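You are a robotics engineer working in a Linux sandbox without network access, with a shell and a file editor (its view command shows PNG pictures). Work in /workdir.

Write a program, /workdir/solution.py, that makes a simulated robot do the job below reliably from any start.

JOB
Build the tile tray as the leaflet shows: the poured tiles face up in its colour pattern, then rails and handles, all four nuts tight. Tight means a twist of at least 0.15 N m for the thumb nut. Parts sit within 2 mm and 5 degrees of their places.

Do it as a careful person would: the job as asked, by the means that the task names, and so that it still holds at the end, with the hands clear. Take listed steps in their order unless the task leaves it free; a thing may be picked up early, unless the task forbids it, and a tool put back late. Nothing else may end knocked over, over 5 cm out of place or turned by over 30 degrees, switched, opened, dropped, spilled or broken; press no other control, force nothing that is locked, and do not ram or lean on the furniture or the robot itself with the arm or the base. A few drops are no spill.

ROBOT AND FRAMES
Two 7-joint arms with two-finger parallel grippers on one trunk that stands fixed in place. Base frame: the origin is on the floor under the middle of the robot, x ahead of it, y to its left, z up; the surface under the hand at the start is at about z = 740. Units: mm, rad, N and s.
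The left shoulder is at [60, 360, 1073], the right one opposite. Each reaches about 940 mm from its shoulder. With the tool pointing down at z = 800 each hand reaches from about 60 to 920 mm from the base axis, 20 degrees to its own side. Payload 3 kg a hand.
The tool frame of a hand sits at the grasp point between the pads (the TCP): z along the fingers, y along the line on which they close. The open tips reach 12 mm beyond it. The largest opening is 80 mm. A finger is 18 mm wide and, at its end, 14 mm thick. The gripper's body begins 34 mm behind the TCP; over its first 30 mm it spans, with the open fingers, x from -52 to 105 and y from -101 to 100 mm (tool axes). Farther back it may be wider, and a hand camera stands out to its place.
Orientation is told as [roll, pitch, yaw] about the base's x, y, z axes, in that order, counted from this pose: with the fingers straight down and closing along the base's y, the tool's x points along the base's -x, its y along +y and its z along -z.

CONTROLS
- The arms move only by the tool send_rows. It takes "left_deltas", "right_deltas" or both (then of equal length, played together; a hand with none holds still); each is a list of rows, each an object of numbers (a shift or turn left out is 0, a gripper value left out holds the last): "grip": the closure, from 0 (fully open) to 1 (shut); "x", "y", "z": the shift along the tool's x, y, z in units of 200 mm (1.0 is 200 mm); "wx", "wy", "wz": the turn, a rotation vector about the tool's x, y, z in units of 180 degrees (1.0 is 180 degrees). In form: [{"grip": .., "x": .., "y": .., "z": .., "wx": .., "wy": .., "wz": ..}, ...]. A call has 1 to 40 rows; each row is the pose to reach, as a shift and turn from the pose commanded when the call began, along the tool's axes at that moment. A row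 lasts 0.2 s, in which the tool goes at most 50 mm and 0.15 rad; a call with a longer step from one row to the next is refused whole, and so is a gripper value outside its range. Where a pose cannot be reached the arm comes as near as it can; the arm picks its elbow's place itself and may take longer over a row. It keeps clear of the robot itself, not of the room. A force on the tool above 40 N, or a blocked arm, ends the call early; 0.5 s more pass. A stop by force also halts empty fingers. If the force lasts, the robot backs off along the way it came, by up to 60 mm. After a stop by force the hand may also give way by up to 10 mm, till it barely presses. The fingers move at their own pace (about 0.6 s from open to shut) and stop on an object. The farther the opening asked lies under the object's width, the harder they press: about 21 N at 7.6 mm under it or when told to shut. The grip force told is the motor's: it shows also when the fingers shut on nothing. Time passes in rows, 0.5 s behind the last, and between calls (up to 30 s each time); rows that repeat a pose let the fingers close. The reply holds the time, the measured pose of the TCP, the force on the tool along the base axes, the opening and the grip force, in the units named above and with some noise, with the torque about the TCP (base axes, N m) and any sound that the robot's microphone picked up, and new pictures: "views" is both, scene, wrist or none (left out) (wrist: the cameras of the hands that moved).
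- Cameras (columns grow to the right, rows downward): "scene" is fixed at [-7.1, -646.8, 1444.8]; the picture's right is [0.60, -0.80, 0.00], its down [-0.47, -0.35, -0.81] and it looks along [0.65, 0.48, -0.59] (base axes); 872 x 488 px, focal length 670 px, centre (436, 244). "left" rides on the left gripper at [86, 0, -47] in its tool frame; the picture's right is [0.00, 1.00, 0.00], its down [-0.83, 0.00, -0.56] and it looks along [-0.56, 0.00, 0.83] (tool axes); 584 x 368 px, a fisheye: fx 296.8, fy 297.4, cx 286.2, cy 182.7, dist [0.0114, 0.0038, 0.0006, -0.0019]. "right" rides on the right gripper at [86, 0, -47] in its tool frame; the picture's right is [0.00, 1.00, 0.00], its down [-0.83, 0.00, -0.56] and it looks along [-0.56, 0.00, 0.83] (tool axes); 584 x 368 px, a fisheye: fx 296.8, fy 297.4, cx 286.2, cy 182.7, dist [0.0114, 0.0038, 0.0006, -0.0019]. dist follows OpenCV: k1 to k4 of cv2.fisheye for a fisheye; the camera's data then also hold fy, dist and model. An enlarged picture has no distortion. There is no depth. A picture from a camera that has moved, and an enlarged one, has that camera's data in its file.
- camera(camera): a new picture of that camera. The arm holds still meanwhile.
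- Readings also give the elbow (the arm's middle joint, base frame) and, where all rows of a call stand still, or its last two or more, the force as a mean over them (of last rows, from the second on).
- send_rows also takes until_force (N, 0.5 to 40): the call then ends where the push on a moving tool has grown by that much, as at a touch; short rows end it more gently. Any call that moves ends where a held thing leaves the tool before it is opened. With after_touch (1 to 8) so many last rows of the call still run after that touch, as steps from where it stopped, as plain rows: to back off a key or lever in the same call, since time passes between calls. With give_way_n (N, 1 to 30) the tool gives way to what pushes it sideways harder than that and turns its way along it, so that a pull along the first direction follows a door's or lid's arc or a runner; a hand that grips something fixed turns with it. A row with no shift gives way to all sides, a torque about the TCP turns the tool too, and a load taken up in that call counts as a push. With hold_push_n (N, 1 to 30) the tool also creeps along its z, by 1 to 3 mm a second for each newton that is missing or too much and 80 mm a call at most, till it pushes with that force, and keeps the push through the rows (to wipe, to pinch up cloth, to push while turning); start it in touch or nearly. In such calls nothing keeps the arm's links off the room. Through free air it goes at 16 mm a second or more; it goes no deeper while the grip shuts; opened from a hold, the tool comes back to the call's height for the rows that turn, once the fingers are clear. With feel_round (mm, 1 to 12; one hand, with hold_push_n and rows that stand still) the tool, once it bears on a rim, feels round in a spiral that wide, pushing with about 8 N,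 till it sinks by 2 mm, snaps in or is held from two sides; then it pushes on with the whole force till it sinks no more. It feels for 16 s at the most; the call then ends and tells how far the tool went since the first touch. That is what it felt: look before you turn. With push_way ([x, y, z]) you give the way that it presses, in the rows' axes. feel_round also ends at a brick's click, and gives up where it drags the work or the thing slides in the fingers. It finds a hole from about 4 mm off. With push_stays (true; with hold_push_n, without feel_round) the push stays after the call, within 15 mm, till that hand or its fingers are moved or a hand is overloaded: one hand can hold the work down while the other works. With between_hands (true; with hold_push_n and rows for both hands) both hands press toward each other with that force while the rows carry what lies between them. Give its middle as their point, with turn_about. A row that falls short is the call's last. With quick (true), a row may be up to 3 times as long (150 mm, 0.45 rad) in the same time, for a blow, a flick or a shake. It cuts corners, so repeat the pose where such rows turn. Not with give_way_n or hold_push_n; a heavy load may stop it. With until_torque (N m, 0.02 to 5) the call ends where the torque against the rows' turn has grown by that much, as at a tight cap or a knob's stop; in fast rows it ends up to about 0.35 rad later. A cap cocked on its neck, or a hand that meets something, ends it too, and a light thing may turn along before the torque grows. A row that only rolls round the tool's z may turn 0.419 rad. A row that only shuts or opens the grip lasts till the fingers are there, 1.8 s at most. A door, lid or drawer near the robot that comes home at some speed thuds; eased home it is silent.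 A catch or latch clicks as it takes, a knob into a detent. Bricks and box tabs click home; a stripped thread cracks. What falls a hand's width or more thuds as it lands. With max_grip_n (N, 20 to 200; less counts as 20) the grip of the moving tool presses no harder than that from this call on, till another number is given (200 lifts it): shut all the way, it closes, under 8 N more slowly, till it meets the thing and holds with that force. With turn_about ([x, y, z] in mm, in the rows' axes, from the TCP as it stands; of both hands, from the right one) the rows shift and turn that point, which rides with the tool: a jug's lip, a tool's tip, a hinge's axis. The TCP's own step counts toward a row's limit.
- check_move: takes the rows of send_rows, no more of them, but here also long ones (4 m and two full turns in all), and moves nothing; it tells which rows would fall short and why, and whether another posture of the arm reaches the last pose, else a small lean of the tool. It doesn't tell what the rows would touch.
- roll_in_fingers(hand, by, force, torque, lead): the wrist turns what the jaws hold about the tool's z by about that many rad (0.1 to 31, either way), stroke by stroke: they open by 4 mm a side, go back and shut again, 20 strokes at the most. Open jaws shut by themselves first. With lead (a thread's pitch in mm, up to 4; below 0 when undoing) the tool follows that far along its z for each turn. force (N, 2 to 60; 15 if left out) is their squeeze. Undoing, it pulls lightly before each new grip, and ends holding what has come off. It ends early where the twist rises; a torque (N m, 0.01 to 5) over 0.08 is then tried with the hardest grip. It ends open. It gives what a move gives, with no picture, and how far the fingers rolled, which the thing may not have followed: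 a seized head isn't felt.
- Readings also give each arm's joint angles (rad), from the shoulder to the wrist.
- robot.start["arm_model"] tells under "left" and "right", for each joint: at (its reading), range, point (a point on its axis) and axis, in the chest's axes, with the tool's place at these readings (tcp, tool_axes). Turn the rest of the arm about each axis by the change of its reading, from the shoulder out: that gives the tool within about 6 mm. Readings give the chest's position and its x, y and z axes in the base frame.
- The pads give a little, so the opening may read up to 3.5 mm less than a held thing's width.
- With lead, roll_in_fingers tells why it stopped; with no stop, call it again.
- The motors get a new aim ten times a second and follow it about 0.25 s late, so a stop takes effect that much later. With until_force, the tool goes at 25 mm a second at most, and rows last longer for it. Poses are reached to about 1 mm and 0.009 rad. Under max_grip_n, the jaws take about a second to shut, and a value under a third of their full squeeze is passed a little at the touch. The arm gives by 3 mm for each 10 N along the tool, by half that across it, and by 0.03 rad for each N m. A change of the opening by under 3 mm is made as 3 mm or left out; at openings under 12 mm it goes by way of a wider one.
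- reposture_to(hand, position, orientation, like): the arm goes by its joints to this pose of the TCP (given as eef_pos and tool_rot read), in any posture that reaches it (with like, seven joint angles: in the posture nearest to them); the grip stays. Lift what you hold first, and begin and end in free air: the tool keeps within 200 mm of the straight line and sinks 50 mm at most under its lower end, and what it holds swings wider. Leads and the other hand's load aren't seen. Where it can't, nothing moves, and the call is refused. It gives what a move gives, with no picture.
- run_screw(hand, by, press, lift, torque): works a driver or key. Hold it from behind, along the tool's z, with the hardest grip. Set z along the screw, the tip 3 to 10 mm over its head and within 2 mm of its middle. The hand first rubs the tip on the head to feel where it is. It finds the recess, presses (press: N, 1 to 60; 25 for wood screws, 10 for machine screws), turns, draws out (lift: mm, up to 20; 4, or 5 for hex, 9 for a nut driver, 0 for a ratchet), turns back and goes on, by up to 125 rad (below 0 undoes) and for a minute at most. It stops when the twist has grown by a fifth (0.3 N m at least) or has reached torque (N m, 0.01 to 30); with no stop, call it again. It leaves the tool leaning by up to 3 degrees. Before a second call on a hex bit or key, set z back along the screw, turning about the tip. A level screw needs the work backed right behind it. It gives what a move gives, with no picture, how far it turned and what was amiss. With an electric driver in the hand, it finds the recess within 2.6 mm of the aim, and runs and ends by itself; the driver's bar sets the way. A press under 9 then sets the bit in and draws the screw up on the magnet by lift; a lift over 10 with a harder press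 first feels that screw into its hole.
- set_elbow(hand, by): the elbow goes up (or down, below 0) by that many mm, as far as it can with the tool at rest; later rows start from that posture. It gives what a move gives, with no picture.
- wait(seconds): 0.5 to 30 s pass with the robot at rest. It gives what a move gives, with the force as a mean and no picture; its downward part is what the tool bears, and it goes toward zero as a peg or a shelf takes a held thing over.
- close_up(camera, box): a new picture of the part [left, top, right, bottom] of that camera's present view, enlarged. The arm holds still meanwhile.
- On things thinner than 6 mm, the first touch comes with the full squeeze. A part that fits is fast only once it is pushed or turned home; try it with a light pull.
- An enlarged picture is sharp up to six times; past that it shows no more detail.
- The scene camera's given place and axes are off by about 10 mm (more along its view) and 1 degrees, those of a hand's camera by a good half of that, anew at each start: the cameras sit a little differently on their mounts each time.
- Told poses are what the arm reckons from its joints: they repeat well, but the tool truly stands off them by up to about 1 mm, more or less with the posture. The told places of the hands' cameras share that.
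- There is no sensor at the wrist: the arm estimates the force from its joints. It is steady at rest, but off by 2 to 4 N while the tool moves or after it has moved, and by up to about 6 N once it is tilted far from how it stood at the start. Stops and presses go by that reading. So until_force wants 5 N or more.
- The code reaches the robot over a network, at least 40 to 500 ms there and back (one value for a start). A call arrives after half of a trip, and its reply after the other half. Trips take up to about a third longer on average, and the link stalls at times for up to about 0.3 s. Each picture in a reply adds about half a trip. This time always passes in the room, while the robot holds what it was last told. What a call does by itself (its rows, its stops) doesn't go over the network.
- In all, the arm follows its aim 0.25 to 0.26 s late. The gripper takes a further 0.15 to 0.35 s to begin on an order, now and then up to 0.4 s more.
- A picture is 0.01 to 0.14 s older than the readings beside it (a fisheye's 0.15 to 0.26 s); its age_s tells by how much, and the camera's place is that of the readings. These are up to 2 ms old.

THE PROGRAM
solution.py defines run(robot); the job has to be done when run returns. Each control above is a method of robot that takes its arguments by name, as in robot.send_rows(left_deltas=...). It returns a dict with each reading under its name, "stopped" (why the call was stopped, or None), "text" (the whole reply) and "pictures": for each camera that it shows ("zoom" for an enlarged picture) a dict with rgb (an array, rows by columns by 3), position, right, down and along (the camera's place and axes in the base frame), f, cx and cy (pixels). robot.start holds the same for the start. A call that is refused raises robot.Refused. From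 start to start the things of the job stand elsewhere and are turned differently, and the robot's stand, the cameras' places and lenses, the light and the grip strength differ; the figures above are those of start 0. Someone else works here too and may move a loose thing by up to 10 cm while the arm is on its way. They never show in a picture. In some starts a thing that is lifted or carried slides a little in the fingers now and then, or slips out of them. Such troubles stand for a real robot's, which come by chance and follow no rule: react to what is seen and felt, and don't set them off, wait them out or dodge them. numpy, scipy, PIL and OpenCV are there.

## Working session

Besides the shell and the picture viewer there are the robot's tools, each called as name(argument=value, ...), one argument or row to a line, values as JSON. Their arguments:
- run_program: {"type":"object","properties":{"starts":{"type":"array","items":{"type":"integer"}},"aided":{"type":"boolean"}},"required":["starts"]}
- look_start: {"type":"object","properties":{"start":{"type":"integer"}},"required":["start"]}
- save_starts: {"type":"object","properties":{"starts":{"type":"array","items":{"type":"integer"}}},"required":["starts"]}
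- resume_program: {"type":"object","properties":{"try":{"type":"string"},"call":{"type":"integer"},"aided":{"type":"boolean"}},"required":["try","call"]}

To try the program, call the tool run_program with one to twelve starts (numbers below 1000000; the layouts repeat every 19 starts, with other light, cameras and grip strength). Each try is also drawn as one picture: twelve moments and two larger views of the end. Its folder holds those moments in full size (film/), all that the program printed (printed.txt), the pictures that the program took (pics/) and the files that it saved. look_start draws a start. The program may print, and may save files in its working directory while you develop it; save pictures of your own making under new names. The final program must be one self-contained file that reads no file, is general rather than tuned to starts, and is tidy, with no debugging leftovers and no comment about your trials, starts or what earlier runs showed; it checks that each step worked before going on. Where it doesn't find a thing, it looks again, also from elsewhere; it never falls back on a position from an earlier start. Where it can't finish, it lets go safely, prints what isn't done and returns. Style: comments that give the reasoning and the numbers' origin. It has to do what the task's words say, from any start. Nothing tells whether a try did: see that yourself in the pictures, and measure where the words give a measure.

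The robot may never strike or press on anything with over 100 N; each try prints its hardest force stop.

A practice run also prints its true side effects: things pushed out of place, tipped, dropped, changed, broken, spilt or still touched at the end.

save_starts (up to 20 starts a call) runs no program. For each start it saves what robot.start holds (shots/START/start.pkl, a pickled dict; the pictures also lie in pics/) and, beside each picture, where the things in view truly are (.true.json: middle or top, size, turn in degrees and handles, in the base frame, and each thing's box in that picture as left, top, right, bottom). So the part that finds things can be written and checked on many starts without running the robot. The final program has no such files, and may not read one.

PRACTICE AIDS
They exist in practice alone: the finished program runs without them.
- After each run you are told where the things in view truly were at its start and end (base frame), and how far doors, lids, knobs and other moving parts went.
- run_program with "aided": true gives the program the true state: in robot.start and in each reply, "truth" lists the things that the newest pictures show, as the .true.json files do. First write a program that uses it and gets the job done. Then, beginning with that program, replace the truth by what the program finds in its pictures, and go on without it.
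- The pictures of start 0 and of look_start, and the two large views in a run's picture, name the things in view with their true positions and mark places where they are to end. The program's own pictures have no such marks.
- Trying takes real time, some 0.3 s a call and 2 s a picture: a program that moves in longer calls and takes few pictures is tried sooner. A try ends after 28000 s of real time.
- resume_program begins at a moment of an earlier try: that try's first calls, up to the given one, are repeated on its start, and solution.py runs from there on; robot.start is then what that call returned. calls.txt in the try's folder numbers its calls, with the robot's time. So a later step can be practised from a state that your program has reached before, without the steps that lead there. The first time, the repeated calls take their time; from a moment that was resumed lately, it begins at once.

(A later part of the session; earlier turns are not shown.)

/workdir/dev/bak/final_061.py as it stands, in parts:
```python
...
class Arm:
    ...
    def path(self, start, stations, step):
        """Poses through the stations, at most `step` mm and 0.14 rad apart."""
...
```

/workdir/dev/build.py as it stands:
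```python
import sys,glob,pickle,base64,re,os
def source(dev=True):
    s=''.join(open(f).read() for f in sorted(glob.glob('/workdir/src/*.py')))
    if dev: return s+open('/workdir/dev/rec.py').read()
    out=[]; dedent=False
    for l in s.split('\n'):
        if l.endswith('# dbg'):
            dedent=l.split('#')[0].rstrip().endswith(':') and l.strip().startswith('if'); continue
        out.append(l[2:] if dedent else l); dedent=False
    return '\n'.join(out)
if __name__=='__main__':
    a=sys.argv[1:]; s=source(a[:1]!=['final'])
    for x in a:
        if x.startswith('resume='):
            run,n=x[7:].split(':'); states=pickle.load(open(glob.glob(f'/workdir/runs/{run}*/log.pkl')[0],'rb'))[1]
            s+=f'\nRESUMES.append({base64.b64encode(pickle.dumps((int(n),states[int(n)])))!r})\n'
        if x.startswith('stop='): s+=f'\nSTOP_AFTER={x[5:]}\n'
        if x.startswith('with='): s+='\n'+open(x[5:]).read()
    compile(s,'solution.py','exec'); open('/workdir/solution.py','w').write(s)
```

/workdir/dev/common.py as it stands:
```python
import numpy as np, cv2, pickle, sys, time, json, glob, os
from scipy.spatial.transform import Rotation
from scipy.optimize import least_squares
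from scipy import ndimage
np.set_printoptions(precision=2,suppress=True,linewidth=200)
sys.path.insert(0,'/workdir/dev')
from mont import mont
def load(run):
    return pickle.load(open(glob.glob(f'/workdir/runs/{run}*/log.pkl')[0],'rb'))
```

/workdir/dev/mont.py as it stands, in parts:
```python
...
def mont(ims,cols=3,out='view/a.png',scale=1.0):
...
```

resume_program(
  try="061_start381",
  call=549,
)

```text
start 381: the program ran to its end; ended at 1937 s after 77 calls; force stops 0; side effects: none; picture: runs/062_start381/film.png
truly, at the start (base frame, mm): tray base middle [733.0, 77.0, 760.0], turned -96.0 degrees; poured tile middle [904.0, 465.0, 744.0], turned 84.0 degrees; poured tile middle [638.0, 285.0, 744.0], turned 120.0 degrees; poured tile middle [531.0, 9.0, 744.0], turned -149.0 degrees; poured tile middle [557.0, 336.0, 744.0], turned -7.0 degrees; poured tile middle [563.0, 203.0, 744.0], turned 173.0 degrees; poured tile middle [534.0, 549.0, 744.0], turned -59.0 degrees; poured tile middle [865.0, 282.0, 744.0], turned -175.0 degrees; poured tile middle [636.0, 524.0, 744.0], turned -129.0 degrees; poured tile middle [844.0, 367.0, 744.0], turned -52.0 degrees; poured tile middle [709.0, 373.0, 744.0], turned 46.0 degrees; poured tile middle [785.0, 273.0, 744.0], turned -78.0 degrees; poured tile middle [761.0, 543.0, 744.0], turned 132.0 degrees; side rail middle [667.0, -113.0, 748.0], turned 0.0 degrees; tray handle middle [599.0, -217.0, 758.0], turned -94.0 degrees; side rail middle [675.0, -152.0, 748.0], turned 0.0 degrees
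truly, at the end (base frame, mm): tray base middle [708.0, 159.0, 760.0], turned -108.0 degrees; poured tile middle [783.0, 219.0, 756.0], turned -18.0 degrees; poured tile middle [684.0, 83.0, 756.0], turned -18.0 degrees; poured tile middle [666.0, 200.0, 756.0], turned -108.0 degrees; poured tile middle [682.0, 251.0, 756.0], turned -18.0 degrees; poured tile middle [650.0, 150.0, 756.0], turned 162.0 degrees; poured tile middle [717.0, 185.0, 756.0], turned 162.0 degrees; poured tile middle [751.0, 118.0, 756.0], turned 72.0 degrees; poured tile middle [767.0, 168.0, 756.0], turned 72.0 degrees; poured tile middle [734.0, 67.0, 756.0], turned 162.0 degrees; poured tile middle [700.0, 134.0, 756.0], turned -108.0 degrees; poured tile middle [733.0, 235.0, 756.0], turned 162.0 degrees; poured tile middle [633.0, 99.0, 756.0], turned -18.0 degrees; side rail middle [620.0, 189.0, 760.0], turned -108.0 degrees; tray handle middle [744.0, 273.0, 786.0], turned -108.0 degrees; side rail middle [797.0, 131.0, 760.0], turned -108.0 degrees
twist [-0.17, 0.17, -0.04] gap 20.0 grip 23.7 z 785.3
on 0.08 yaw 2.264 twist [-0.27, 0.27, 0.03] gap 20.0 grip 23.6 z 785.3
on 0.10 yaw 2.241 twist [-0.17, 0.14, 0.13] gap 20.0 grip 24.1 z 785.3
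on 0.12 yaw 2.220 twist [-0.21, 0.14, 0.12] gap 20.0 grip 24.4 z 785.3
on 0.14 yaw 2.201 twist [-0.35, 0.39, 0.13] gap 20.0 grip 24.5 z 785.2
on 0.16 yaw 2.180 twist [-0.17, 0.26, 0.09] gap 20.0 grip 23.6 z 785.2
on 0.18 yaw 2.159 twist [-0.28, 0.48, 0.08] gap 20.3 grip 23.9 z 785.2
on 0.20 yaw 2.140 twist [-0.22, 0.38, 0.12] gap 20.3 grip 24.4 z 785.2
on 0.22 yaw 2.119 twist [-0.27, 0.34, 0.09] gap 20.3 grip 24.2 z 785.1
on 0.24 yaw 2.103 twist [-0.16, 0.26, 0.17] gap 20.3 grip 24.5 z 785.2
on 0.26 yaw 2.079 twist [-0.25, 0.33, 0.1] gap 20.3 grip 23.9 z 785.2
on 0.28 yaw 2.058 twist [-0.21, 0.35, 0.03] gap 20.3 grip 23.9 z 785.1
back 0.03 yaw 2.086 twist [-0.15, 0.22, 0.07] gap 20.3 grip 24.0 z 785.2
back 0.06 yaw 2.119 twist [-0.27, 0.31, 0.07] gap 20.3 grip 23.7 z 785.2
back 0.09 yaw 2.150 twist [-0.21, 0.4, 0.08] gap 20.3 grip 24.6 z 785.2
back 0.12 yaw 2.180 twist [-0.33, 0.24, 0.04] gap 20.0 grip 23.7 z 785.2
back 0.15 yaw 2.210 twist [-0.4, 0.33, 0.04] gap 20.0 grip 23.8 z 785.2
back 0.18 yaw 2.236 twist [-0.42, 0.47, 0.21] gap 20.0 grip 24.5 z 785.2
back 0.21 yaw 2.269 twist [-0.33, 0.24, 0.07] gap 20.0 grip 23.5 z 785.2
back 0.24 yaw 2.293 twist [-0.58, 0.43, 0.06] gap 20.0 grip 24.3 z 785.2
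back 0.27 yaw 2.327 twist [-0.32, 0.18, -0.07] gap 20.0 grip 24.3 z 785.2
back 0.30 yaw 2.356 twist [-0.65, 0.46, 0.03] gap 20.0 grip 24.1 z 785.2
back 0.33 yaw 2.386 twist [-0.63, 0.3, -0.02] gap 20.0 grip 24.2 z 785.3
back 0.36 yaw 2.414 twist [-0.52, 0.41, 0.08] gap 20.0 grip 24.0 z 785.3
back 0.39 yaw 2.443 twist [-0.52, 0.26, 0.09] gap 20.0 grip 23.9 z 785.3
back 0.42 yaw 2.477 twist [-0.41, 0.4, 0.13] gap 20.0 grip 24.1 z 785.3
back 0.45 yaw 2.503 twist [-0.34, 0.18, 0.14] gap 20.0 grip 23.7 z 785.3
back 0.48 yaw 2.538 twist [-0.48, 0.32, 0.11] gap 20.0 grip 24.0 z 785.3
back 0.51 yaw 2.562 twist [-0.3, 0.4, 0.16] gap 20.0 grip 24.1 z 785.3
back 0.54 yaw 2.597 twist [-0.31, 0.34, 0.13] gap 20.0 grip 24.4 z 785.3
back 0.57 yaw 2.627 twist [-0.16, 0.3, 0.12] gap 20.0 grip 24.2 z 785.3
back 0.60 yaw 2.656 twist [-0.25, 0.26, 0.2] gap 20.0 grip 23.7 z 785.3
back 0.63 yaw 2.684 twist [-0.27, 0.23, 0.21] gap 20.0 grip 24.0 z 785.4
back 0.66 yaw 2.714 twist [-0.2, 0.25, 0.11] gap 20.0 grip 24.0 z 785.4
open yaw 2.723 twist [-0.14, 0.24, 0.14] gap 40.0 grip 0.1 z 785.3
```

```bash
cd /workdir; cp dev/bak/final_061.py solution.py; cmp solution.py runs/061_start384/solution.py && echo "final restored"; ls -d runs/062*; cat runs/062*/printed.txt
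```

```text
final restored
runs/062_start381
time_s: 1813.4
left_eef_pos: [639.7, 540.1, 1070.3]
left_tool_rot: [-0.004, -0.005, -0.004]
left_ft_force: [-1.5, 0.2, 0.2]
left_mean force: [-1.49, 0.08, 0.08]
left_wrist_torque: [-0.07, -0.34, 0.07]
left_finger_gap: 80.0
left_grip_force: 0.1
left_joint angles: [-0.532, 0.182, 0.246, 1.845, -0.044, 1.119, -0.274]
left_elbow: [187.1, 412.1, 1369.2]
right_eef_pos: [582.3, 76.0, 785.3]
right_tool_rot: [-0.004, -0.002, 2.337]
right_ft_force: [-0.5, 2.8, 0.8]
right_mean force: [-0.48, 2.92, 0.97]
right_wrist_torque: [-0.3, 0.1, -0.02]
right_finger_gap: 31.9
right_grip_force: 0.0
right_joint angles: [0.328, 0.857, 0.419, 1.635, -0.466, 0.747, -1.374]
right_elbow: [321.9, -235.0, 1222.9]
chest pos
the twist at the wrist rose to the torque asked for 0.506
open yaw 2.337 twist [-0.3, 0.11, -0.05] gap 31.9 grip 0.2 z 785.3
shut yaw 2.339 twist [-0.35, 0.29, 0.01] gap 20.0 grip 23.5 z 785.3
on 0.02 yaw 2.320 twist [-0.33, 0.37, -0.04] gap 20.0 grip 24.5 z 785.3
on 0.04 yaw 2.300 twist [-0.13, 0.19, -0.02] gap 20.0 grip 24.5 z 785.3
on 0.06 yaw 2.283 twist [-0.17, 0.17, -0.04] gap 20.0 grip 23.7 z 785.3
on 0.08 yaw 2.264 twist [-0.27, 0.27, 0.03] gap 20.0 grip 23.6 z 785.3
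on 0.10 yaw 2.241 twist [-0.17, 0.14, 0.13] gap 20.0 grip 24.1 z 785.3
on 0.12 yaw 2.220 twist [-0.21, 0.14, 0.12] gap 20.0 grip 24.4 z 785.3
on 0.14 yaw 2.201 twist [-0.35, 0.39, 0.13] gap 20.0 grip 24.5 z 785.2
on 0.16 yaw 2.180 twist [-0.17, 0.26, 0.09] gap 20.0 grip 23.6 z 785.2
on 0.18 yaw 2.159 twist [-0.28, 0.48, 0.08] gap 20.3 grip 23.9 z 785.2
on 0.20 yaw 2.140 twist [-0.22, 0.38, 0.12] gap 20.3 grip 24.4 z 785.2
on 0.22 yaw 2.119 twist [-0.27, 0.34, 0.09] gap 20.3 grip 24.2 z 785.1
on 0.24 yaw 2.103 twist [-0.16, 0.26, 0.17] gap 20.3 grip 24.5 z 785.2
on 0.26 yaw 2.079 twist [-0.25, 0.33, 0.1] gap 20.3 grip 23.9 z 785.2
on 0.28 yaw 2.058 twist [-0.21, 0.35, 0.03] gap 20.3 grip 23.9 z 785.1
back 0.03 yaw 2.086 twist [-0.15, 0.22, 0.07] gap 20.3 grip 24.0 z 785.2
back 0.06 yaw 2.119 twist [-0.27, 0.31, 0.07] gap 20.3 grip 23.7 z 785.2
back 0.09 yaw 2.150 twist [-0.21, 0.4, 0.08] gap 20.3 grip 24.6 z 785.2
back 0.12 yaw 2.180 twist [-0.33, 0.24, 0.04] gap 20.0 grip 23.7 z 785.2
back 0.15 yaw 2.210 twist [-0.4, 0.33, 0.04] gap 20.0 grip 23.8 z 785.2
back 0.18 yaw 2.236 twist [-0.42, 0.47, 0.21] gap 20.0 grip 24.5 z 785.2
back 0.21 yaw 2.269 twist [-0.33, 0.24, 0.07] gap 20.0 grip 23.5 z 785.2
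back 0.24 yaw 2.293 twist [-0.58, 0.43, 0.06] gap 20.0 grip 24.3 z 785.2
back 0.27 yaw 2.327 twist [-0.32, 0.18, -0.07] gap 20.0 grip 24.3 z 785.2
back 0.30 yaw 2.356 twist [-0.65, 0.46, 0.03] gap 20.0 grip 24.1 z 785.2
back 0.33 yaw 2.386 twist [-0.63, 0.3, -0.02] gap 20.0 grip 24.2 z 785.3
back 0.36 yaw 2.414 twist [-0.52, 0.41, 0.08] gap 20.0 grip 24.0 z 785.3
back 0.39 yaw 2.443 twist [-0.52, 0.26, 0.09] gap 20.0 grip 23.9 z 785.3
back 0.42 yaw 2.477 twist [-0.41, 0.4, 0.13] gap 20.0 grip 24.1 z 785.3
back 0.45 yaw 2.503 twist [-0.34, 0.18, 0.14] gap 20.0 grip 23.7 z 785.3
back 0.48 yaw 2.538 twist [-0.48, 0.32, 0.11] gap 20.0 grip 24.0 z 785.3
back 0.51 yaw 2.562 twist [-0.3, 0.4, 0.16] gap 20.0 grip 24.1 z 785.3
back 0.54 yaw 2.597 twist [-0.31, 0.34, 0.13] gap 20.0 grip 24.4 z 785.3
back 0.57 yaw 2.627 twist [-0.16, 0.3, 0.12] gap 20.0 grip 24.2 z 785.3
back 0.60 yaw 2.656 twist [-0.25, 0.26, 0.2] gap 20.0 grip 23.7 z 785.3
back 0.63 yaw 2.684 twist [-0.27, 0.23, 0.21] gap 20.0 grip 24.0 z 785.4
back 0.66 yaw 2.714 twist [-0.2, 0.25, 0.11] gap 20.0 grip 24.0 z 785.4
open yaw 2.723 twist [-0.14, 0.24, 0.14] gap 40.0 grip 0.1 z 785.3
```

```bash
cd /workdir; cat > solution.py <<'E'
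import numpy as np
def run(robot):
    D='right_deltas'
    def mean(n=8):
        rs=[robot.wait(seconds=0.5) for _ in range(n)]; t=[r['right_wrist_torque'][2] for r in rs]
        return np.mean(t),np.std(t)/n**0.5,rs[-1]
    for k,turn in enumerate((0.16,0.4,0.4,-0.25,-0.4)):
        robot.send_rows(**{D:[{'grip':1}]*6},max_grip_n=200)
        if k<2:
            robot.close_up(camera='right',box=[246,150,326,260])
            for _ in range(4):
                robot.send_rows(**{D:[{'wz':turn/4/np.pi}]*2}); robot.close_up(camera='right',box=[246,150,326,260])
        else:
            robot.send_rows(**{D:[{'wz':turn*i/4/np.pi} for i in (1,2,3,4,4)]})
        a,ea,r=mean(); robot.send_rows(**{D:[{'grip':0.6}]*6}); b,eb,_=mean()
        print('turn %.2f shut %.3f+-%.3f open %.3f+-%.3f TWIST %.3f'%(turn,a,ea,b,eb,a-b),'yaw',r['right_tool_rot'][2],'gap',r['right_finger_gap'],'grip',r['right_grip_force'])
E
```

```text
(no output)
```

resume_program(
  try="061_start381",
  call=549,
)

```text
start 381: the program ran to its end; ended at 1938 s after 111 calls; force stops 0; side effects: none; picture: runs/063_start381/film.png
truly, at the start (base frame, mm): tray base middle [733.0, 77.0, 760.0], turned -96.0 degrees; poured tile middle [904.0, 465.0, 744.0], turned 84.0 degrees; poured tile middle [638.0, 285.0, 744.0], turned 120.0 degrees; poured tile middle [531.0, 9.0, 744.0], turned -149.0 degrees; poured tile middle [557.0, 336.0, 744.0], turned -7.0 degrees; poured tile middle [563.0, 203.0, 744.0], turned 173.0 degrees; poured tile middle [534.0, 549.0, 744.0], turned -59.0 degrees; poured tile middle [865.0, 282.0, 744.0], turned -175.0 degrees; poured tile middle [636.0, 524.0, 744.0], turned -129.0 degrees; poured tile middle [844.0, 367.0, 744.0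], turned -52.0 degrees; poured tile middle [709.0, 373.0, 744.0], turned 46.0 degrees; poured tile middle [785.0, 273.0, 744.0], turned -78.0 degrees; poured tile middle [761.0, 543.0, 744.0], turned 132.0 degrees; side rail middle [667.0, -113.0, 748.0], turned 0.0 degrees; tray handle middle [599.0, -217.0, 758.0], turned -94.0 degrees; side rail middle [675.0, -152.0, 748.0], turned 0.0 degrees
truly, at the end (base frame, mm): tray base middle [708.0, 159.0, 760.0], turned -108.0 degrees; poured tile middle [783.0, 218.0, 756.0], turned -18.0 degrees; poured tile middle [684.0, 83.0, 756.0], turned -18.0 degrees; poured tile middle [666.0, 200.0, 756.0], turned -108.0 degrees; poured tile middle [682.0, 251.0, 756.0], turned -18.0 degrees; poured tile middle [649.0, 150.0, 756.0], turned 162.0 degrees; poured tile middle [716.0, 184.0, 756.0], turned 162.0 degrees; poured tile middle [750.0, 117.0, 756.0], turned 72.0 degrees; poured tile middle [767.0, 168.0, 756.0], turned 72.0 degrees; poured tile middle [734.0, 67.0, 756.0], turned 162.0 degrees; poured tile middle [700.0, 134.0, 756.0], turned -108.0 degrees; poured tile middle [732.0, 235.0, 756.0], turned 162.0 degrees; poured tile middle [633.0, 99.0, 756.0], turned -18.0 degrees; side rail middle [620.0, 188.0, 760.0], turned -108.0 degrees; tray handle middle [744.0, 273.0, 786.0], turned -108.0 degrees; side rail middle [796.0, 130.0, 760.0], turned -108.0 degrees
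turn 0.16 shut -0.031+-0.005 open -0.112+-0.002 TWIST 0.081 yaw 2.182 gap 20.3 grip 24.2
turn 0.40 shut 0.021+-0.018 open -0.044+-0.003 TWIST 0.065 yaw 1.784 gap 20.0 grip 24.2
turn 0.40 shut -0.125+-0.021 open -0.008+-0.004 TWIST -0.117 yaw 1.375 gap 20.0 grip 24.5
turn -0.25 shut -0.049+-0.013 open -0.018+-0.003 TWIST -0.031 yaw 1.628 gap 20.3 grip 24.5
turn -0.40 shut -0.037+-0.007 open 0.005+-0.003 TWIST -0.042 yaw 2.026 gap 20.3 grip 24.1
```

```bash
cd /workdir; cp dev/bak/final_061.py solution.py; cmp solution.py runs/061_start384/solution.py && echo "final restored"; cat runs/063*/printed.txt; cat > dev/x25.py <<'E'
from lib import *
fs=sorted((f for f in glob.glob('/workdir/runs/063*/pics/*zoom*.png')),key=lambda f:int(os.path.basename(f).split('_')[0]))[-10:]
print([os.path.basename(f) for f in fs])
mont([cv2.resize(cv2.imread(f),(280,385),interpolation=cv2.INTER_AREA) for f in fs],5)
E
dev/py dev/x25.py; cp view/a.png view/c.png; grep -l -i "twist\|torque" runs/*/printed.txt | awk -F/ '{print substr($2,1,3)}' | uniq -c | tr '\n' ' '
```

```text
final restored
turn 0.16 shut -0.031+-0.005 open -0.112+-0.002 TWIST 0.081 yaw 2.182 gap 20.3 grip 24.2
turn 0.40 shut 0.021+-0.018 open -0.044+-0.003 TWIST 0.065 yaw 1.784 gap 20.0 grip 24.2
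turn 0.40 shut -0.125+-0.021 open -0.008+-0.004 TWIST -0.117 yaw 1.375 gap 20.0 grip 24.5
turn -0.25 shut -0.049+-0.013 open -0.018+-0.003 TWIST -0.031 yaw 1.628 gap 20.3 grip 24.5
turn -0.40 shut -0.037+-0.007 open 0.005+-0.003 TWIST -0.042 yaw 2.026 gap 20.3 grip 24.1
['613_zoom.png', '615_zoom.png', '617_zoom.png', '619_zoom.png', '621_zoom.png', '640_zoom.png', '642_zoom.png', '644_zoom.png', '646_zoom.png', '648_zoom.png']
      1 003       1 006       1 027       1 044       1 046       1 048       1 062       1 063 
```

View /workdir/view/c.png

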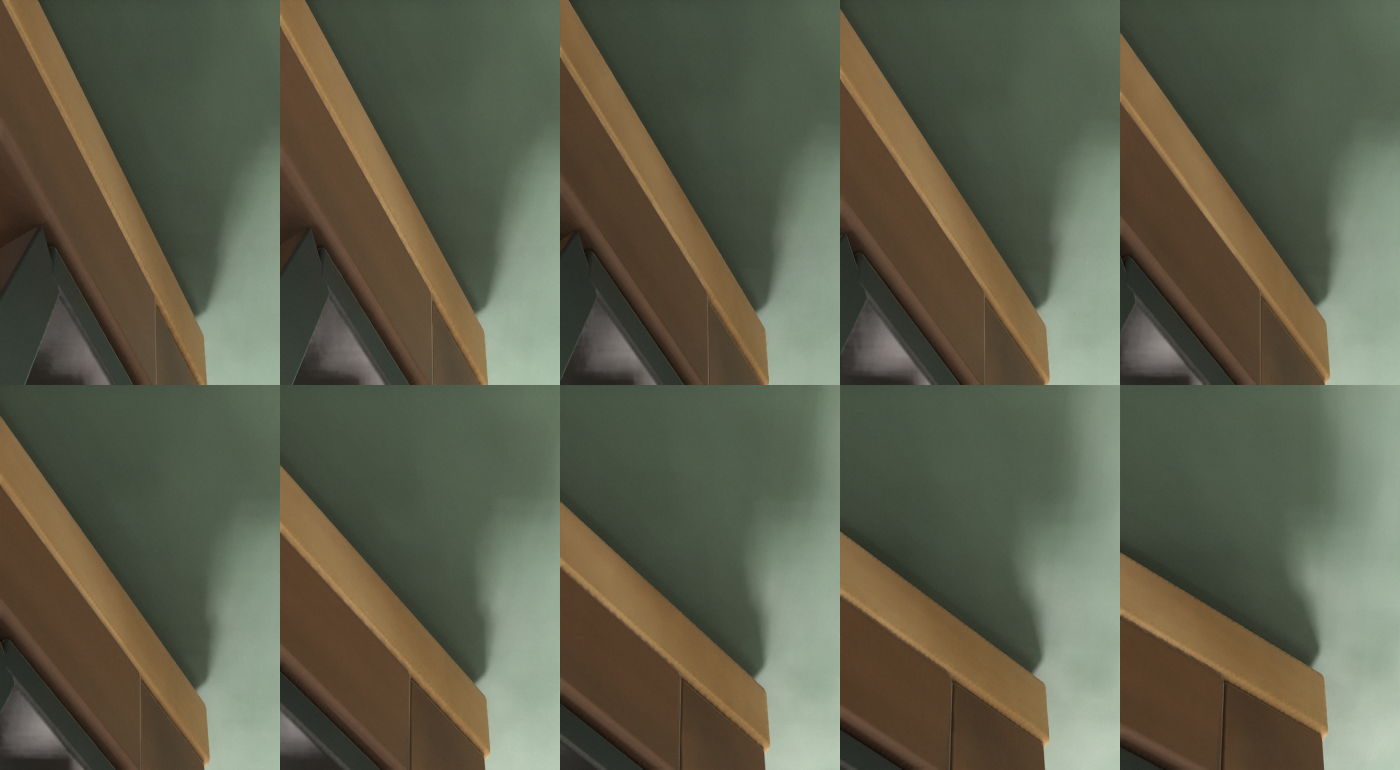

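```bash
cd /workdir; for r in 003 006 044 046 048; do echo "== $r"; grep -h -i "twist\|torque" runs/${r}*/printed.txt | cut -c1-200 | head -14; done; ls -d runs/00[3-9]* runs/01* runs/04[3-9]* | tr '\n' ' '; grep -l "torque" dev/*.py | tr '\n' ' '; cat > solution.py <<'E'
import numpy as np
def run(robot):
    D='right_deltas'; B=[236,268,336,368]
    def look(tag):
        r=robot.close_up(camera='right',box=B); print(tag,r['right_tool_rot'][2],r['right_finger_gap'],r['right_wrist_torque'][2])
    look('open')
    robot.send_rows(**{D:[{'grip':1}]*6},max_grip_n=200); look('shut')
    for turn in [0.05]*6+[-0.05]*4:
        robot.send_rows(**{D:[{'wz':turn/np.pi}]*2}); look(turn)
E
```

```text
== 003
['stopped', 'text', 'time_s', 'left_eef_pos', 'left_tool_rot', 'left_ft_force', 'left_wrist_torque', 'left_finger_gap', 'left_grip_force', 'left_joint angles', 'left_elbow', 'right_eef_pos', 'right_to
== 006
left_wrist_torque: [0.06, -0.21, -0.08]
right_wrist_torque: [-0.03, -0.15, -0.03]
== 044
roll [718.1, -65.0, 791.6] [0.0, 0.005, 1.243] [0.234, 0.922, 0.241, 1.426, -0.265, 0.831, -0.681] [347.0, -270.9, 1199.8] the twist at the wrist rose to the torque asked for 12.636
roll [719.0, -65.5, 791.7] [0.001, 0.004, -0.325] [0.447, 0.904, -0.035, 1.428, 0.042, 0.813, 0.721] [331.0, -232.7, 1204.0] the twist at the wrist rose to the torque asked for 0.035
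roll [718.0, -65.1, 791.4] [0.0, 0.0, 1.73] [0.161, 0.937, 0.333, 1.426, -0.363, 0.84, -1.119] [352.8, -285.0, 1196.9] the twist at the wrist rose to the torque asked for 1.065
left_wrist_torque: [0.0, 0.35, 0.0]
right_wrist_torque: [-0.09, -0.02, 0.02]
left_wrist_torque: [-0.01, 0.31, -0.03]
== 046
roll [716.8, -64.0, 792.1] [0.0, 0.009, 1.25] [0.354, 0.902, 0.089, 1.431, -0.105, 0.819, -0.768] [338.0, -249.0, 1204.1] 31.5 the twist at the wrist rose to the torque asked for 0.017
roll [716.6, -65.8, 792.4] [0.008, -0.016, -2.911] [0.031, 0.991, 0.517, 1.401, -0.559, 0.915, -2.667] [361.8, -310.1, 1186.1] 31.5 the twist at the wrist rose to the torque asked for 4.084
== 048
roll_in_fingers [545.4  72.4 789.5] [0.36, 0.763, 0.391, 1.789, -0.438, 0.667, -1.011] 31.8 the twist at the wrist rose to the torque asked for 4.171
roll_in_fingers [544.7  73.2 789.1] [0.07, 0.915, 0.738, 1.744, -0.824, 0.826, -2.89] 31.8 the twist at the wrist rose to the torque asked for 5.376
roll_in_fingers [544.8  73.4 788.4] [0.45, 0.747, 0.298, 1.782, -0.337, 0.668, -0.482] 31.8 the twist at the wrist rose to the torque asked for 5.777
roll_in_fingers [544.6  72.4 788.3] [0.831, 0.717, -0.106, 1.799, 0.119, 0.63, 1.424] 31.8 the twist at the wrist rose to the torque asked for 0.209
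runs/003_start5 runs/005_start13 runs/006_start32 runs/007_start100 runs/007_start101 runs/007_start102 runs/007_start103 runs/007_start104 runs/007_start95 runs/007_start96 runs/007_start97 runs/007_start98 runs/007_start99 runs/008_start13 runs/009_start13 runs/009_start32 runs/010_start32 runs/011_start32 runs/012_start32 runs/013_start114 runs/013_start115 runs/013_start116 runs/013_start117 runs/013_start118 runs/013_start119 runs/013_start120 runs/013_start121 runs/013_start122 runs/013_start123 runs/014_start124 runs/014_start125 runs/014_start126 runs/014_start127 runs/014_start128 runs/014_start129 runs/014_start130 runs/014_start131 runs/014_start132 runs/015_start133 runs/016_start134 runs/016_start137 runs/016_start139 runs/017_start130 runs/018_start130 runs/019_start130 runs/043_start331 runs/044_start331 runs/045_start331 runs/046_start331 runs/047_start333 runs/048_start333 runs/049_start337 runs/049_start338 runs/049_start339 runs/049_start340 runs/049_start341 runs/049_start342 runs/049_start343 runs/049_start344 runs/049_start345 runs/049_start346 runs/049_start347 runs/049_start348 dev/x10.py dev/x12.py dev/x14.py dev/x15.py dev/x6.py dev/x7.py dev/xlib.py 
```

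resume_program(
  try="061_start381",
  call=549,
)

```text
start 381: the program crashed; ended at 1814 s after 1 calls; force stops 0; side effects: none; picture: runs/064_start381/film.png
truly, at the start (base frame, mm): tray base middle [733.0, 77.0, 760.0], turned -96.0 degrees; poured tile middle [904.0, 465.0, 744.0], turned 84.0 degrees; poured tile middle [638.0, 285.0, 744.0], turned 120.0 degrees; poured tile middle [531.0, 9.0, 744.0], turned -149.0 degrees; poured tile middle [557.0, 336.0, 744.0], turned -7.0 degrees; poured tile middle [563.0, 203.0, 744.0], turned 173.0 degrees; poured tile middle [534.0, 549.0, 744.0], turned -59.0 degrees; poured tile middle [865.0, 282.0, 744.0], turned -175.0 degrees; poured tile middle [636.0, 524.0, 744.0], turned -129.0 degrees; poured tile middle [844.0, 367.0, 744.0], turned -52.0 degrees; poured tile middle [709.0, 373.0, 744.0], turned 46.0 degrees; poured tile middle [785.0, 273.0, 744.0], turned -78.0 degrees; poured tile middle [761.0, 543.0, 744.0], turned 132.0 degrees; side rail middle [667.0, -113.0, 748.0], turned 0.0 degrees; tray handle middle [599.0, -217.0, 758.0], turned -94.0 degrees; side rail middle [675.0, -152.0, 748.0], turned 0.0 degrees
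truly, at the end (base frame, mm): tray base middle [708.0, 159.0, 760.0], turned -108.0 degrees; poured tile middle [783.0, 219.0, 756.0], turned -18.0 degrees; poured tile middle [684.0, 83.0, 756.0], turned -18.0 degrees; poured tile middle [666.0, 200.0, 756.0], turned -108.0 degrees; poured tile middle [682.0, 251.0, 756.0], turned -18.0 degrees; poured tile middle [650.0, 150.0, 756.0], turned 162.0 degrees; poured tile middle [717.0, 184.0, 756.0], turned 162.0 degrees; poured tile middle [751.0, 118.0, 756.0], turned 72.0 degrees; poured tile middle [767.0, 168.0, 756.0], turned 72.0 degrees; poured tile middle [735.0, 67.0, 756.0], turned 162.0 degrees; poured tile middle [701.0, 134.0, 756.0], turned -108.0 degrees; poured tile middle [733.0, 235.0, 756.0], turned 162.0 degrees; poured tile middle [634.0, 99.0, 756.0], turned -18.0 degrees; side rail middle [620.0, 188.0, 760.0], turned -108.0 degrees; tray handle middle [744.0, 273.0, 786.0], turned -108.0 degrees; side rail middle [796.0, 131.0, 760.0], turned -108.0 degrees
Traceback (most recent call last):
  File "solution.py", line 6, in run
    look('open')
    ~~~~^^^^^^^^
  File "solution.py", line 5, in look
    r=robot.close_up(camera='right',box=B); print(tag,r['right_tool_rot'][2],r['right_finger_gap'],r['right_wrist_torque'][2])
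                                                      ~^^^^^^^^^^^^^^^^^^
KeyError: 'right_tool_rot'
```

```bash
cd /workdir; cp dev/bak/final_061.py solution.py; cmp solution.py runs/061_start384/solution.py && echo "final restored"; cat > dev/x25.py <<'E'
from lib import *
fs=sorted((f for f in glob.glob('/workdir/runs/064*/pics/*zoom*.png')),key=lambda f:int(os.path.basename(f).split('_')[0]))[-12:]
print([os.path.basename(f) for f in fs],cv2.imread(fs[0]).shape)
mont([cv2.resize(cv2.imread(f),(370,370),interpolation=cv2.INTER_AREA) for f in fs],4)
E
dev/py dev/x25.py; cp view/a.png view/c.png
```

```text
final restored
['612_zoom.png'] (584, 584, 3)
```

View /workdir/view/c.png

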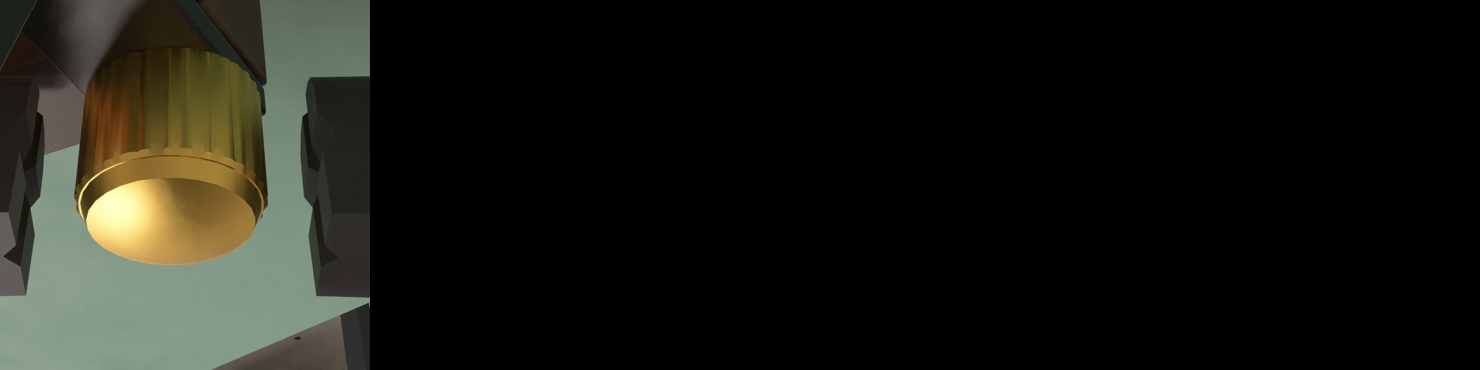

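```bash
cd /workdir; cat > solution.py <<'E'
import numpy as np
def run(robot):
    D='right_deltas'; B=[236,268,336,368]
    def look(tag,r):
        robot.close_up(camera='right',box=B); print(tag,r['right_tool_rot'][2],r['right_finger_gap'],r['right_wrist_torque'][2])
    look('open',robot.start)
    look('shut',robot.send_rows(**{D:[{'grip':1}]*6},max_grip_n=200))
    for turn in [0.05]*7+[-0.05]*3:
        look(turn,robot.send_rows(**{D:[{'wz':turn/np.pi}]*2}))
E
for f in x6 x7 x10 x12; do echo "=== $f"; cut -c1-220 dev/$f.py | head -22; done; for r in 006 008 009 010 011 012; do echo "== $r"; cat runs/${r}*/printed.txt | cut -c1-160 | tail -8; done
```

```text
=== x6
HELD=np.array([5,1,3,.02,.05,.03])
def err(rec,arm,tag):
    rec.note(tag,arm.pose[:3,3]-arm.aim[:3,3],turn_of(arm.pose[:3,:3]@arm.aim[:3,:3].T)*1000)
def show(e): return e[:3,3],turn_of(e[:3,:3])*1000
def go(rec):
    R=dict(rec.start); L=Arm(rec,R,'left'); A=Arm(rec,R,'right')
    L.move(upright((450,420,1050)))
    S=dict(T=calibrate(rec,A,level(552,18,740,np.radians(-92))))
    built=[]
    def pick(kind,p,off,z,gap,size):
        for k in range(3):
            g=p@upright((off,0,z))
            A.move(raised(A.aim,max(0,850-A.aim[2,3])),raised(g,110),rest=1,gap=gap)
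            v=A.zoom(corners(p,*size))
            p,s=fit([v],SHAPES[kind],p,spans=(10,4,2,1))
            rec.note(kind,s,p[:3,3],np.degrees(yaw_of(p)))
            g=p@upright((off,0,z))
            A.move(raised(g,25),g,step=30); err(rec,A,'at part')
            A.set_gap(0); held=inverse(A.pose)@p
            st=A.move(raised(g,50),step=15,rest=2)
            if st: continue
            v=A.zoom(corners(A.pose@held,*size))
=== x7
def err(rec,arm,tag):
    rec.note(tag,arm.pose[:3,3]-arm.aim[:3,3],turn_of(arm.pose[:3,:3]@arm.aim[:3,:3].T)*1000)
def show(e): return e[:3,3],turn_of(e[:3,:3])*1000
def go(rec):
    R=dict(rec.start); L=Arm(rec,R,'left'); A=Arm(rec,R,'right')
    A.mount=nudged(MOUNT,np.array([8.81,-1.12,-10.73,1.71e-3,-5.79e-3,6.73e-3]))
    T=level(551.4,17.86,740.15,np.radians(-92.93))
    built=[('rail',level(0,s*STUD_Y,FLOOR)) for s in(1,-1)]+[('handle',level(STUD_X,0,FLOOR+16,np.pi/2))]
    rest=lambda:[(SHAPES[k],T@s) for k,s in built]
    held=frame((-0.64,0,14.2),DOWN)
    v=A.zoom(corners(A.pose@held,50,50,16))
    p,s=fit([v],SHAPES['nut'],A.pose@held,freedom=np.array([3,3,0,0,0,0]),spans=(2,1)); held=inverse(A.pose)@p; rec.note('held',s,held[:3,3])
    def goal_at(yaw): return upright(apply(T,(STUD_X,-STUD_Y,STUD_TOP)),yaw)@inverse(frame(held[:3,3]))
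    yaw=1.0
    A.move(raised(A.aim,30),raised(goal_at(yaw),40),raised(goal_at(yaw),9),rest=1)
    for k in range(2):
        v=A.zoom(corners(A.pose@frame((0,0,25)),90,90))
        T,s2=fit([v],SHAPES['tray'],T,around=[(SHAPES['nut'],A.pose@held)]+rest(),spans=(2,1)); rec.note('tray',s2,T[:3,3],np.degrees(yaw_of(T)),apply(T,(STUD_X,-STUD_Y,STUD_TOP)))
        st,s3=fit([v],stud_shape(0,0),T@frame((STUD_X,-STUD_Y,0)),around=[(SHAPES['nut'],A.pose@held)]+rest(),freedom=np.array([3,3,0,0,0,0]),spans=(2,1)); rec.note('stud',s3,st[:3,3])
        A.move(raised(goal_at(yaw),7-4*k),step=5,rest=1); err(rec,A,'above')
    goal=goal_at(yaw)
    A.move(raised(goal,-8),step=1,until_force=5); rec.note('touch',A.pose[:3,3]-goal[:3,3]); A.zoom(corners(A.pose@frame((0,0,15)),70,70))
=== x10
def run(robot):
    robot=Rec(robot); job=Job(robot); robot.restore(job); T=job.table
    def tz(a): return a.readings[a.name+'_wrist_torque'][2]
    def j7(a): return -a.side*(a.readings[a.name+'_joint angles'][6]+0.785)
    def roll(a,by,lead=0,rest=0,**kw):
        n=int(np.ceil(abs(by)/0.41)); rows=[dict(wz=by*k/n/np.pi,z=lead*by*k/n/2/np.pi/200) for k in range(1,n+1)]
        return a.call('send_rows',**{a.name+'_deltas':rows+rows[-1:]*rest},**kw)
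    try:
      for i,place in enumerate(PLACES[16:18]):
        grip=job.planner.mounting_grip(place)
        while grip is None:
            job.advance(place); grip=job.planner.mounting_grip(place)
        a=grip.arm; job.pick(grip); tool=job.line_up(a,place)
        top=raised(tool,HANDLING['nut'].entry)
        for off in ((2.5,0,0),(0,-2.5,0),(-2.5,2,0),(0,0,0))[2*i:2*i+2]+((0,0,0),)*(i==0):
            t=shifted(top,tool[:3,:3]@off); a.move(raised(t,4),step=10); a.feel(raised(t,-8),1,5); p=(inverse(top)@a.pose)[:3,3]
            r=a.call('send_rows',**{a.name+'_deltas':[{}]*2},hold_push_n=8,feel_round=4); a.forget_aim()
            print('off',off,'touch',p,'then',(inverse(top)@a.pose)[:3,3],str(r['stopped'])[:90],'%.0f'%r['time_s'])
            if off!=(0,0,0): a.move(raised(top,8),step=5)
        job.take_off(a); T.built.append(place); out=[]; hits=0
        for k in range(13):
            j=j7(a); r=roll(a,2.4-j,1.0,0,until_torque=0.25); t0=tz(a); went=j7(a)-j
=== x12
_line_up=Job.line_up; _dropped=set(); _rng=[]
DROP_AT=globals().get('DROP_AT',(1,4,6,9,11,12,13,14,15,16,18,19))
def line_up(job,arm,place):
    k=PLACES.index(place); T=job.table
    if not _rng: _rng.append(np.random.default_rng(int(T.tray.pose[0,3])))
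    if k in DROP_AT and k not in _dropped:
        _dropped.add(k); rng=_rng[0]
        _,seat=job.planner.seat(arm,arm.held,place,T.relief(2),leeway=3)
        tool=seat@inverse(arm.held); back=unit((arm.aim-tool)[:3,3]*(1,1,0)); d=rng.choice([0,20,50,90,130])
        outward=unit(seat[:3,3]-apply(T.tray.pose,UP*place.z))
        goal=shifted(tool,outward*35*is_bar(place.kind)+UP*(36 if place.kind in COLOURS else HANDLING[place.kind].entry+14))
        if d==0: job.hover(arm,goal); arm.set_gap(arm.gap+5)
        else:
            step=45 if place.kind in COLOURS else 25
            a=shifted(goal,back*(d+step)); a[2,3]=goal[2,3]=max(goal[2,3],TABLE_Z+51-(apply(tool,apply(arm.held,CORNERS[place.kind]))[:,2].min()-tool[2,3]))
            job.hover(arm,a); goal[2,3]=arm.aim[2,3]; arm.move(goal,step=step,gap=arm.gap+8)
        arm.set_gap(0); print('drop',k,place.kind,d,end='; '); note('DROP',k,d)
        raise Mishap('x')
    return _line_up(job,arm,place)
Job.line_up=line_up
def _tighten(job,arm,place):
    arm.call("roll_in_fingers", hand=arm.name, by=22, force=30, torque=0.25, lead=1.0)
== 006
rcal3 right 9 rows t=67.6 real=1.0 p [551.7  15.8 908.8] err [-0.76 -0.22 -0.34] [-1.95 -0.46  1.  ] F [0.2, -0.2, 0.6] T [0.06, 0.05, -0.01] gap 80.0 0.1 None 
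rcal4 right 8 rows t=70.0 real=1.1 p [567.2   8.7 908.4] err [-0.15 -0.06  0.26] [-3.74 -2.42  3.6 ] F [-1.1, 0.8, 0.7] T [-0.03, -0.1, -0.12] gap 80.0 0.1 None
rcal5 right 21 rows t=75.0 real=2.5 p [532.   69.8 899. ] err [-0.26 -0.13 -0.15] [ 0.98 -3.   -2.2 ] F [1.4, -1.2, 0.3] T [0.08, 0.08, -0.01] gap 80.0 0.0 None
rcal6 right 10 rows t=77.8 real=1.3 p [550.5  19.1 908.6] err [-0.23 -0.5  -0.54] [-1.18  1.5  -3.41] F [0.8, 0.7, -0.1] T [-0.21, 0.02, -0.01] gap 80.0 0.0 Non
htop right 13 rows t=81.2 real=1.8 p [ 556.7 -260.6  892.3] err [ 0.36  0.4  -0.42] [-2.56  1.   -0.43] F [-0.9, 0.9, 0.5] T [-0.17, -0.09, 0.01] gap 80.0 0.1 N
htop2 right 5 rows t=82.9 real=0.9 p [ 451.  -259.7  824.4] err [-0.18  0.3  -0.39] [-2.56  1.   -0.43] F [-0.1, 1.8, 0.2] T [-0.26, -0.01, 0.23] gap 80.0 0.1 N
hside right 19 rows t=87.6 real=2.4 p [ 538.  -390.   849.8] err [ 0.   0.  -0.2] [ 2.97  0.39 -0.  ] F [1.8, 0.4, -0.5] T [-0.17, 0.07, 0.06] gap 80.0 0.1 None
up right 13 rows t=91.5 real=1.5 p [ 518.  -399.7  949.8] err [ 0.   0.3 -0.2] [-2. -4. -1.] F [0.9, 2.1, -1.2] T [-0.15, 0.08, -0.2] gap 80.0 0.0 None ["right 
== 008
== 009
== 010
== 011
         ~~^^^^^
  File "solution.py", line 624, in go
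    R=dict(rec.start); L=Arm(rec,R,'left'); A=Arm(rec,R,'right')
                         ~~~^^^^^^^^^^^^^^
  File "solution.py", line 473, in __init__
    self.lens = View(robot.start["pictures"][name], np.eye(4), MOUNT, OPEN)
                     ~~~~~~~~~~~~~~~~~~~~~~~^^^^^^
KeyError: 'left'
== 012
```

resume_program(
  try="061_start381",
  call=549,
)

```text
start 381: the program ran to its end; ended at 1828 s after 23 calls; force stops 0; side effects: tr handle1 is still touched; tr nut2 is still touched; picture: runs/065_start381/film.png
truly, at the start (base frame, mm): tray base middle [733.0, 77.0, 760.0], turned -96.0 degrees; poured tile middle [904.0, 465.0, 744.0], turned 84.0 degrees; poured tile middle [638.0, 285.0, 744.0], turned 120.0 degrees; poured tile middle [531.0, 9.0, 744.0], turned -149.0 degrees; poured tile middle [557.0, 336.0, 744.0], turned -7.0 degrees; poured tile middle [563.0, 203.0, 744.0], turned 173.0 degrees; poured tile middle [534.0, 549.0, 744.0], turned -59.0 degrees; poured tile middle [865.0, 282.0, 744.0], turned -175.0 degrees; poured tile middle [636.0, 524.0, 744.0], turned -129.0 degrees; poured tile middle [844.0, 367.0, 744.0], turned -52.0 degrees; poured tile middle [709.0, 373.0, 744.0], turned 46.0 degrees; poured tile middle [785.0, 273.0, 744.0], turned -78.0 degrees; poured tile middle [761.0, 543.0, 744.0], turned 132.0 degrees; side rail middle [667.0, -113.0, 748.0], turned 0.0 degrees; tray handle middle [599.0, -217.0, 758.0], turned -94.0 degrees; side rail middle [675.0, -152.0, 748.0], turned 0.0 degrees
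truly, at the end (base frame, mm): tray base middle [708.0, 159.0, 760.0], turned -108.0 degrees; poured tile middle [783.0, 219.0, 756.0], turned -18.0 degrees; poured tile middle [684.0, 83.0, 756.0], turned -18.0 degrees; poured tile middle [666.0, 200.0, 756.0], turned -108.0 degrees; poured tile middle [682.0, 251.0, 756.0], turned -18.0 degrees; poured tile middle [650.0, 149.0, 756.0], turned 163.0 degrees; poured tile middle [717.0, 184.0, 756.0], turned 163.0 degrees; poured tile middle [751.0, 118.0, 756.0], turned 72.0 degrees; poured tile middle [767.0, 168.0, 756.0], turned 72.0 degrees; poured tile middle [735.0, 67.0, 756.0], turned 162.0 degrees; poured tile middle [701.0, 134.0, 756.0], turned -108.0 degrees; poured tile middle [733.0, 235.0, 756.0], turned 162.0 degrees; poured tile middle [634.0, 99.0, 756.0], turned -18.0 degrees; side rail middle [620.0, 188.0, 760.0], turned -108.0 degrees; tray handle middle [744.0, 273.0, 786.0], turned -108.0 degrees; side rail middle [796.0, 130.0, 760.0], turned -108.0 degrees
open 2.337 31.9 -0.02
shut 2.339 20.0 0.05
0.05 2.293 20.0 0.12
0.05 2.243 20.3 0.07
0.05 2.192 20.3 0.09
0.05 2.138 20.3 0.06
0.05 2.089 20.3 -0.03
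0.05 2.038 20.3 -0.01
0.05 1.993 20.3 0.02
-0.05 2.035 20.3 0.07
-0.05 2.087 20.3 0.11
-0.05 2.138 20.3 0.21
```

```bash
cd /workdir; cp dev/bak/final_061.py solution.py; cmp solution.py runs/061_start384/solution.py && echo "final restored"; cat > dev/x25.py <<'E'
from lib import *
fs=sorted((f for f in glob.glob('/workdir/runs/065*/pics/*zoom*.png')),key=lambda f:int(os.path.basename(f).split('_')[0]))[-12:]
print([os.path.basename(f) for f in fs],cv2.imread(fs[0]).shape)
ims=[cv2.imread(f) for f in fs]
a=np.vstack([cv2.resize(i[205:275,130:430],None,fx=3,fy=1.15,interpolation=cv2.INTER_CUBIC) for i in ims]); a=(255*(a/255)**0.6).astype(np.uint8)
b=np.vstack([cv2.resize(ims[k],(320,320),interpolation=cv2.INTER_AREA) for k in (1,8,11)]); b=cv2.resize(b,(320,a.shape[0]))
cv2.imwrite('/workdir/view/c.png',np.hstack([a,b]))
E
dev/py dev/x25.py
```

```text
final restored
['612_zoom.png', '614_zoom.png', '616_zoom.png', '618_zoom.png', '620_zoom.png', '622_zoom.png', '624_zoom.png', '626_zoom.png', '628_zoom.png', '630_zoom.png', '632_zoom.png', '634_zoom.png'] (584, 584, 3)
```

View /workdir/view/c.png

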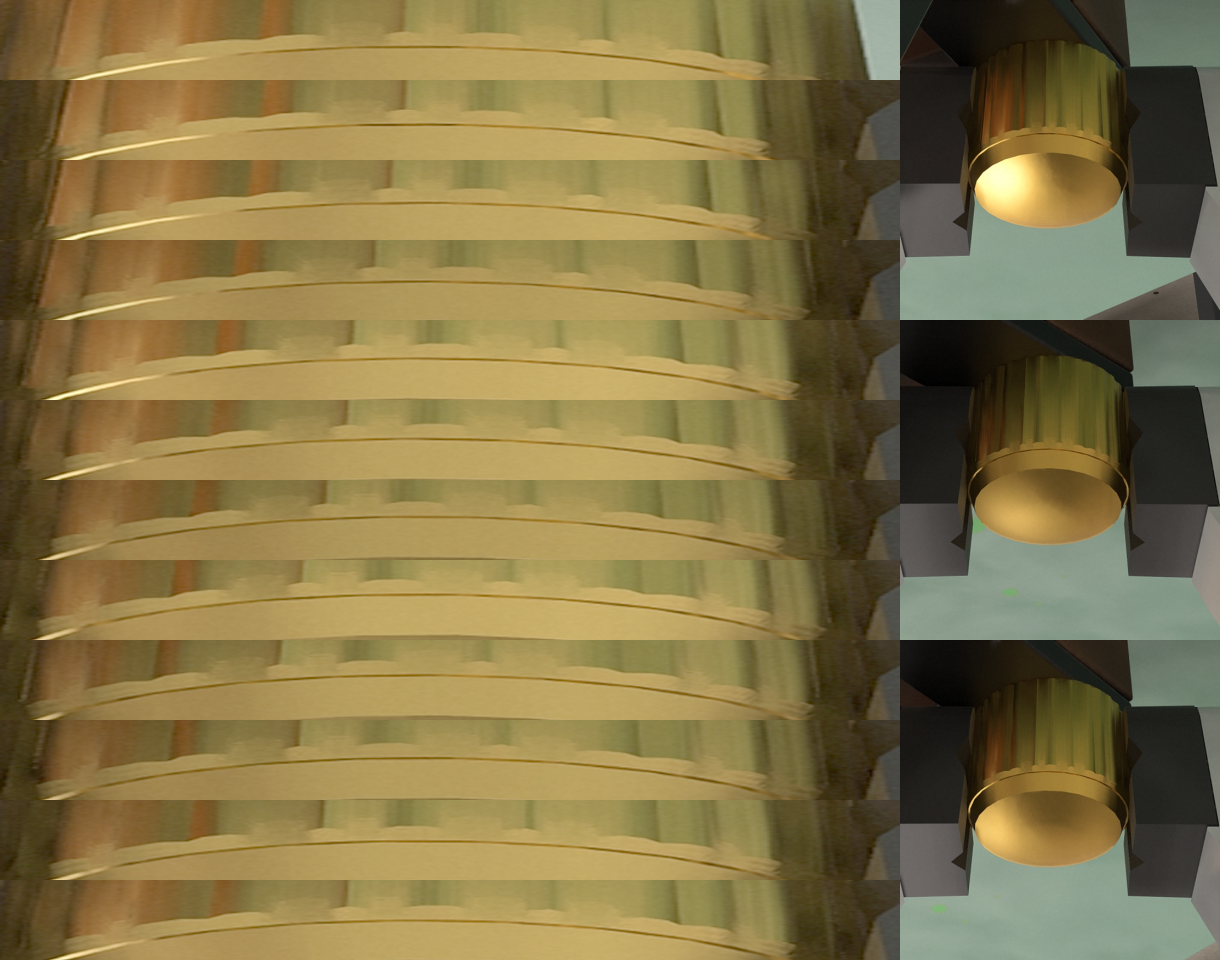

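```bash
cd /workdir; cat > solution.py <<'E'
import numpy as np
def run(robot):
    D='right_deltas'
    r=robot.send_rows(**{D:[{'z':-1.5/200,'grip':0.6}]*3},max_grip_n=200); y0=r['right_tool_rot'][2]
    for limit,grip in [(t,g) for t in (0.15,0.2,0.25,0.3) for g in (0.6,1)]+[(0.2,0.6),(0.2,1),(0.15,0.6),(0.15,1)]:
        if grip==1: robot.send_rows(**{D:[{'grip':1}]*5})
        r=robot.send_rows(**{D:[{'wz':0.15*i/np.pi} for i in range(1,7)]},until_torque=limit)
        went=y0-r['right_tool_rot'][2]
        print('limit',limit,'shut' if grip==1 else 'open','went %.2f'%went,'stopped' if r['stopped'] else 'no stop',r['right_wrist_torque'][2])
        if grip==1: robot.send_rows(**{D:[{'grip':0.6}]*4})
        robot.send_rows(**{D:[{'wz':-went*i/3/np.pi} for i in (1,2,3,3)]})
E
```

```text
(no output)
```

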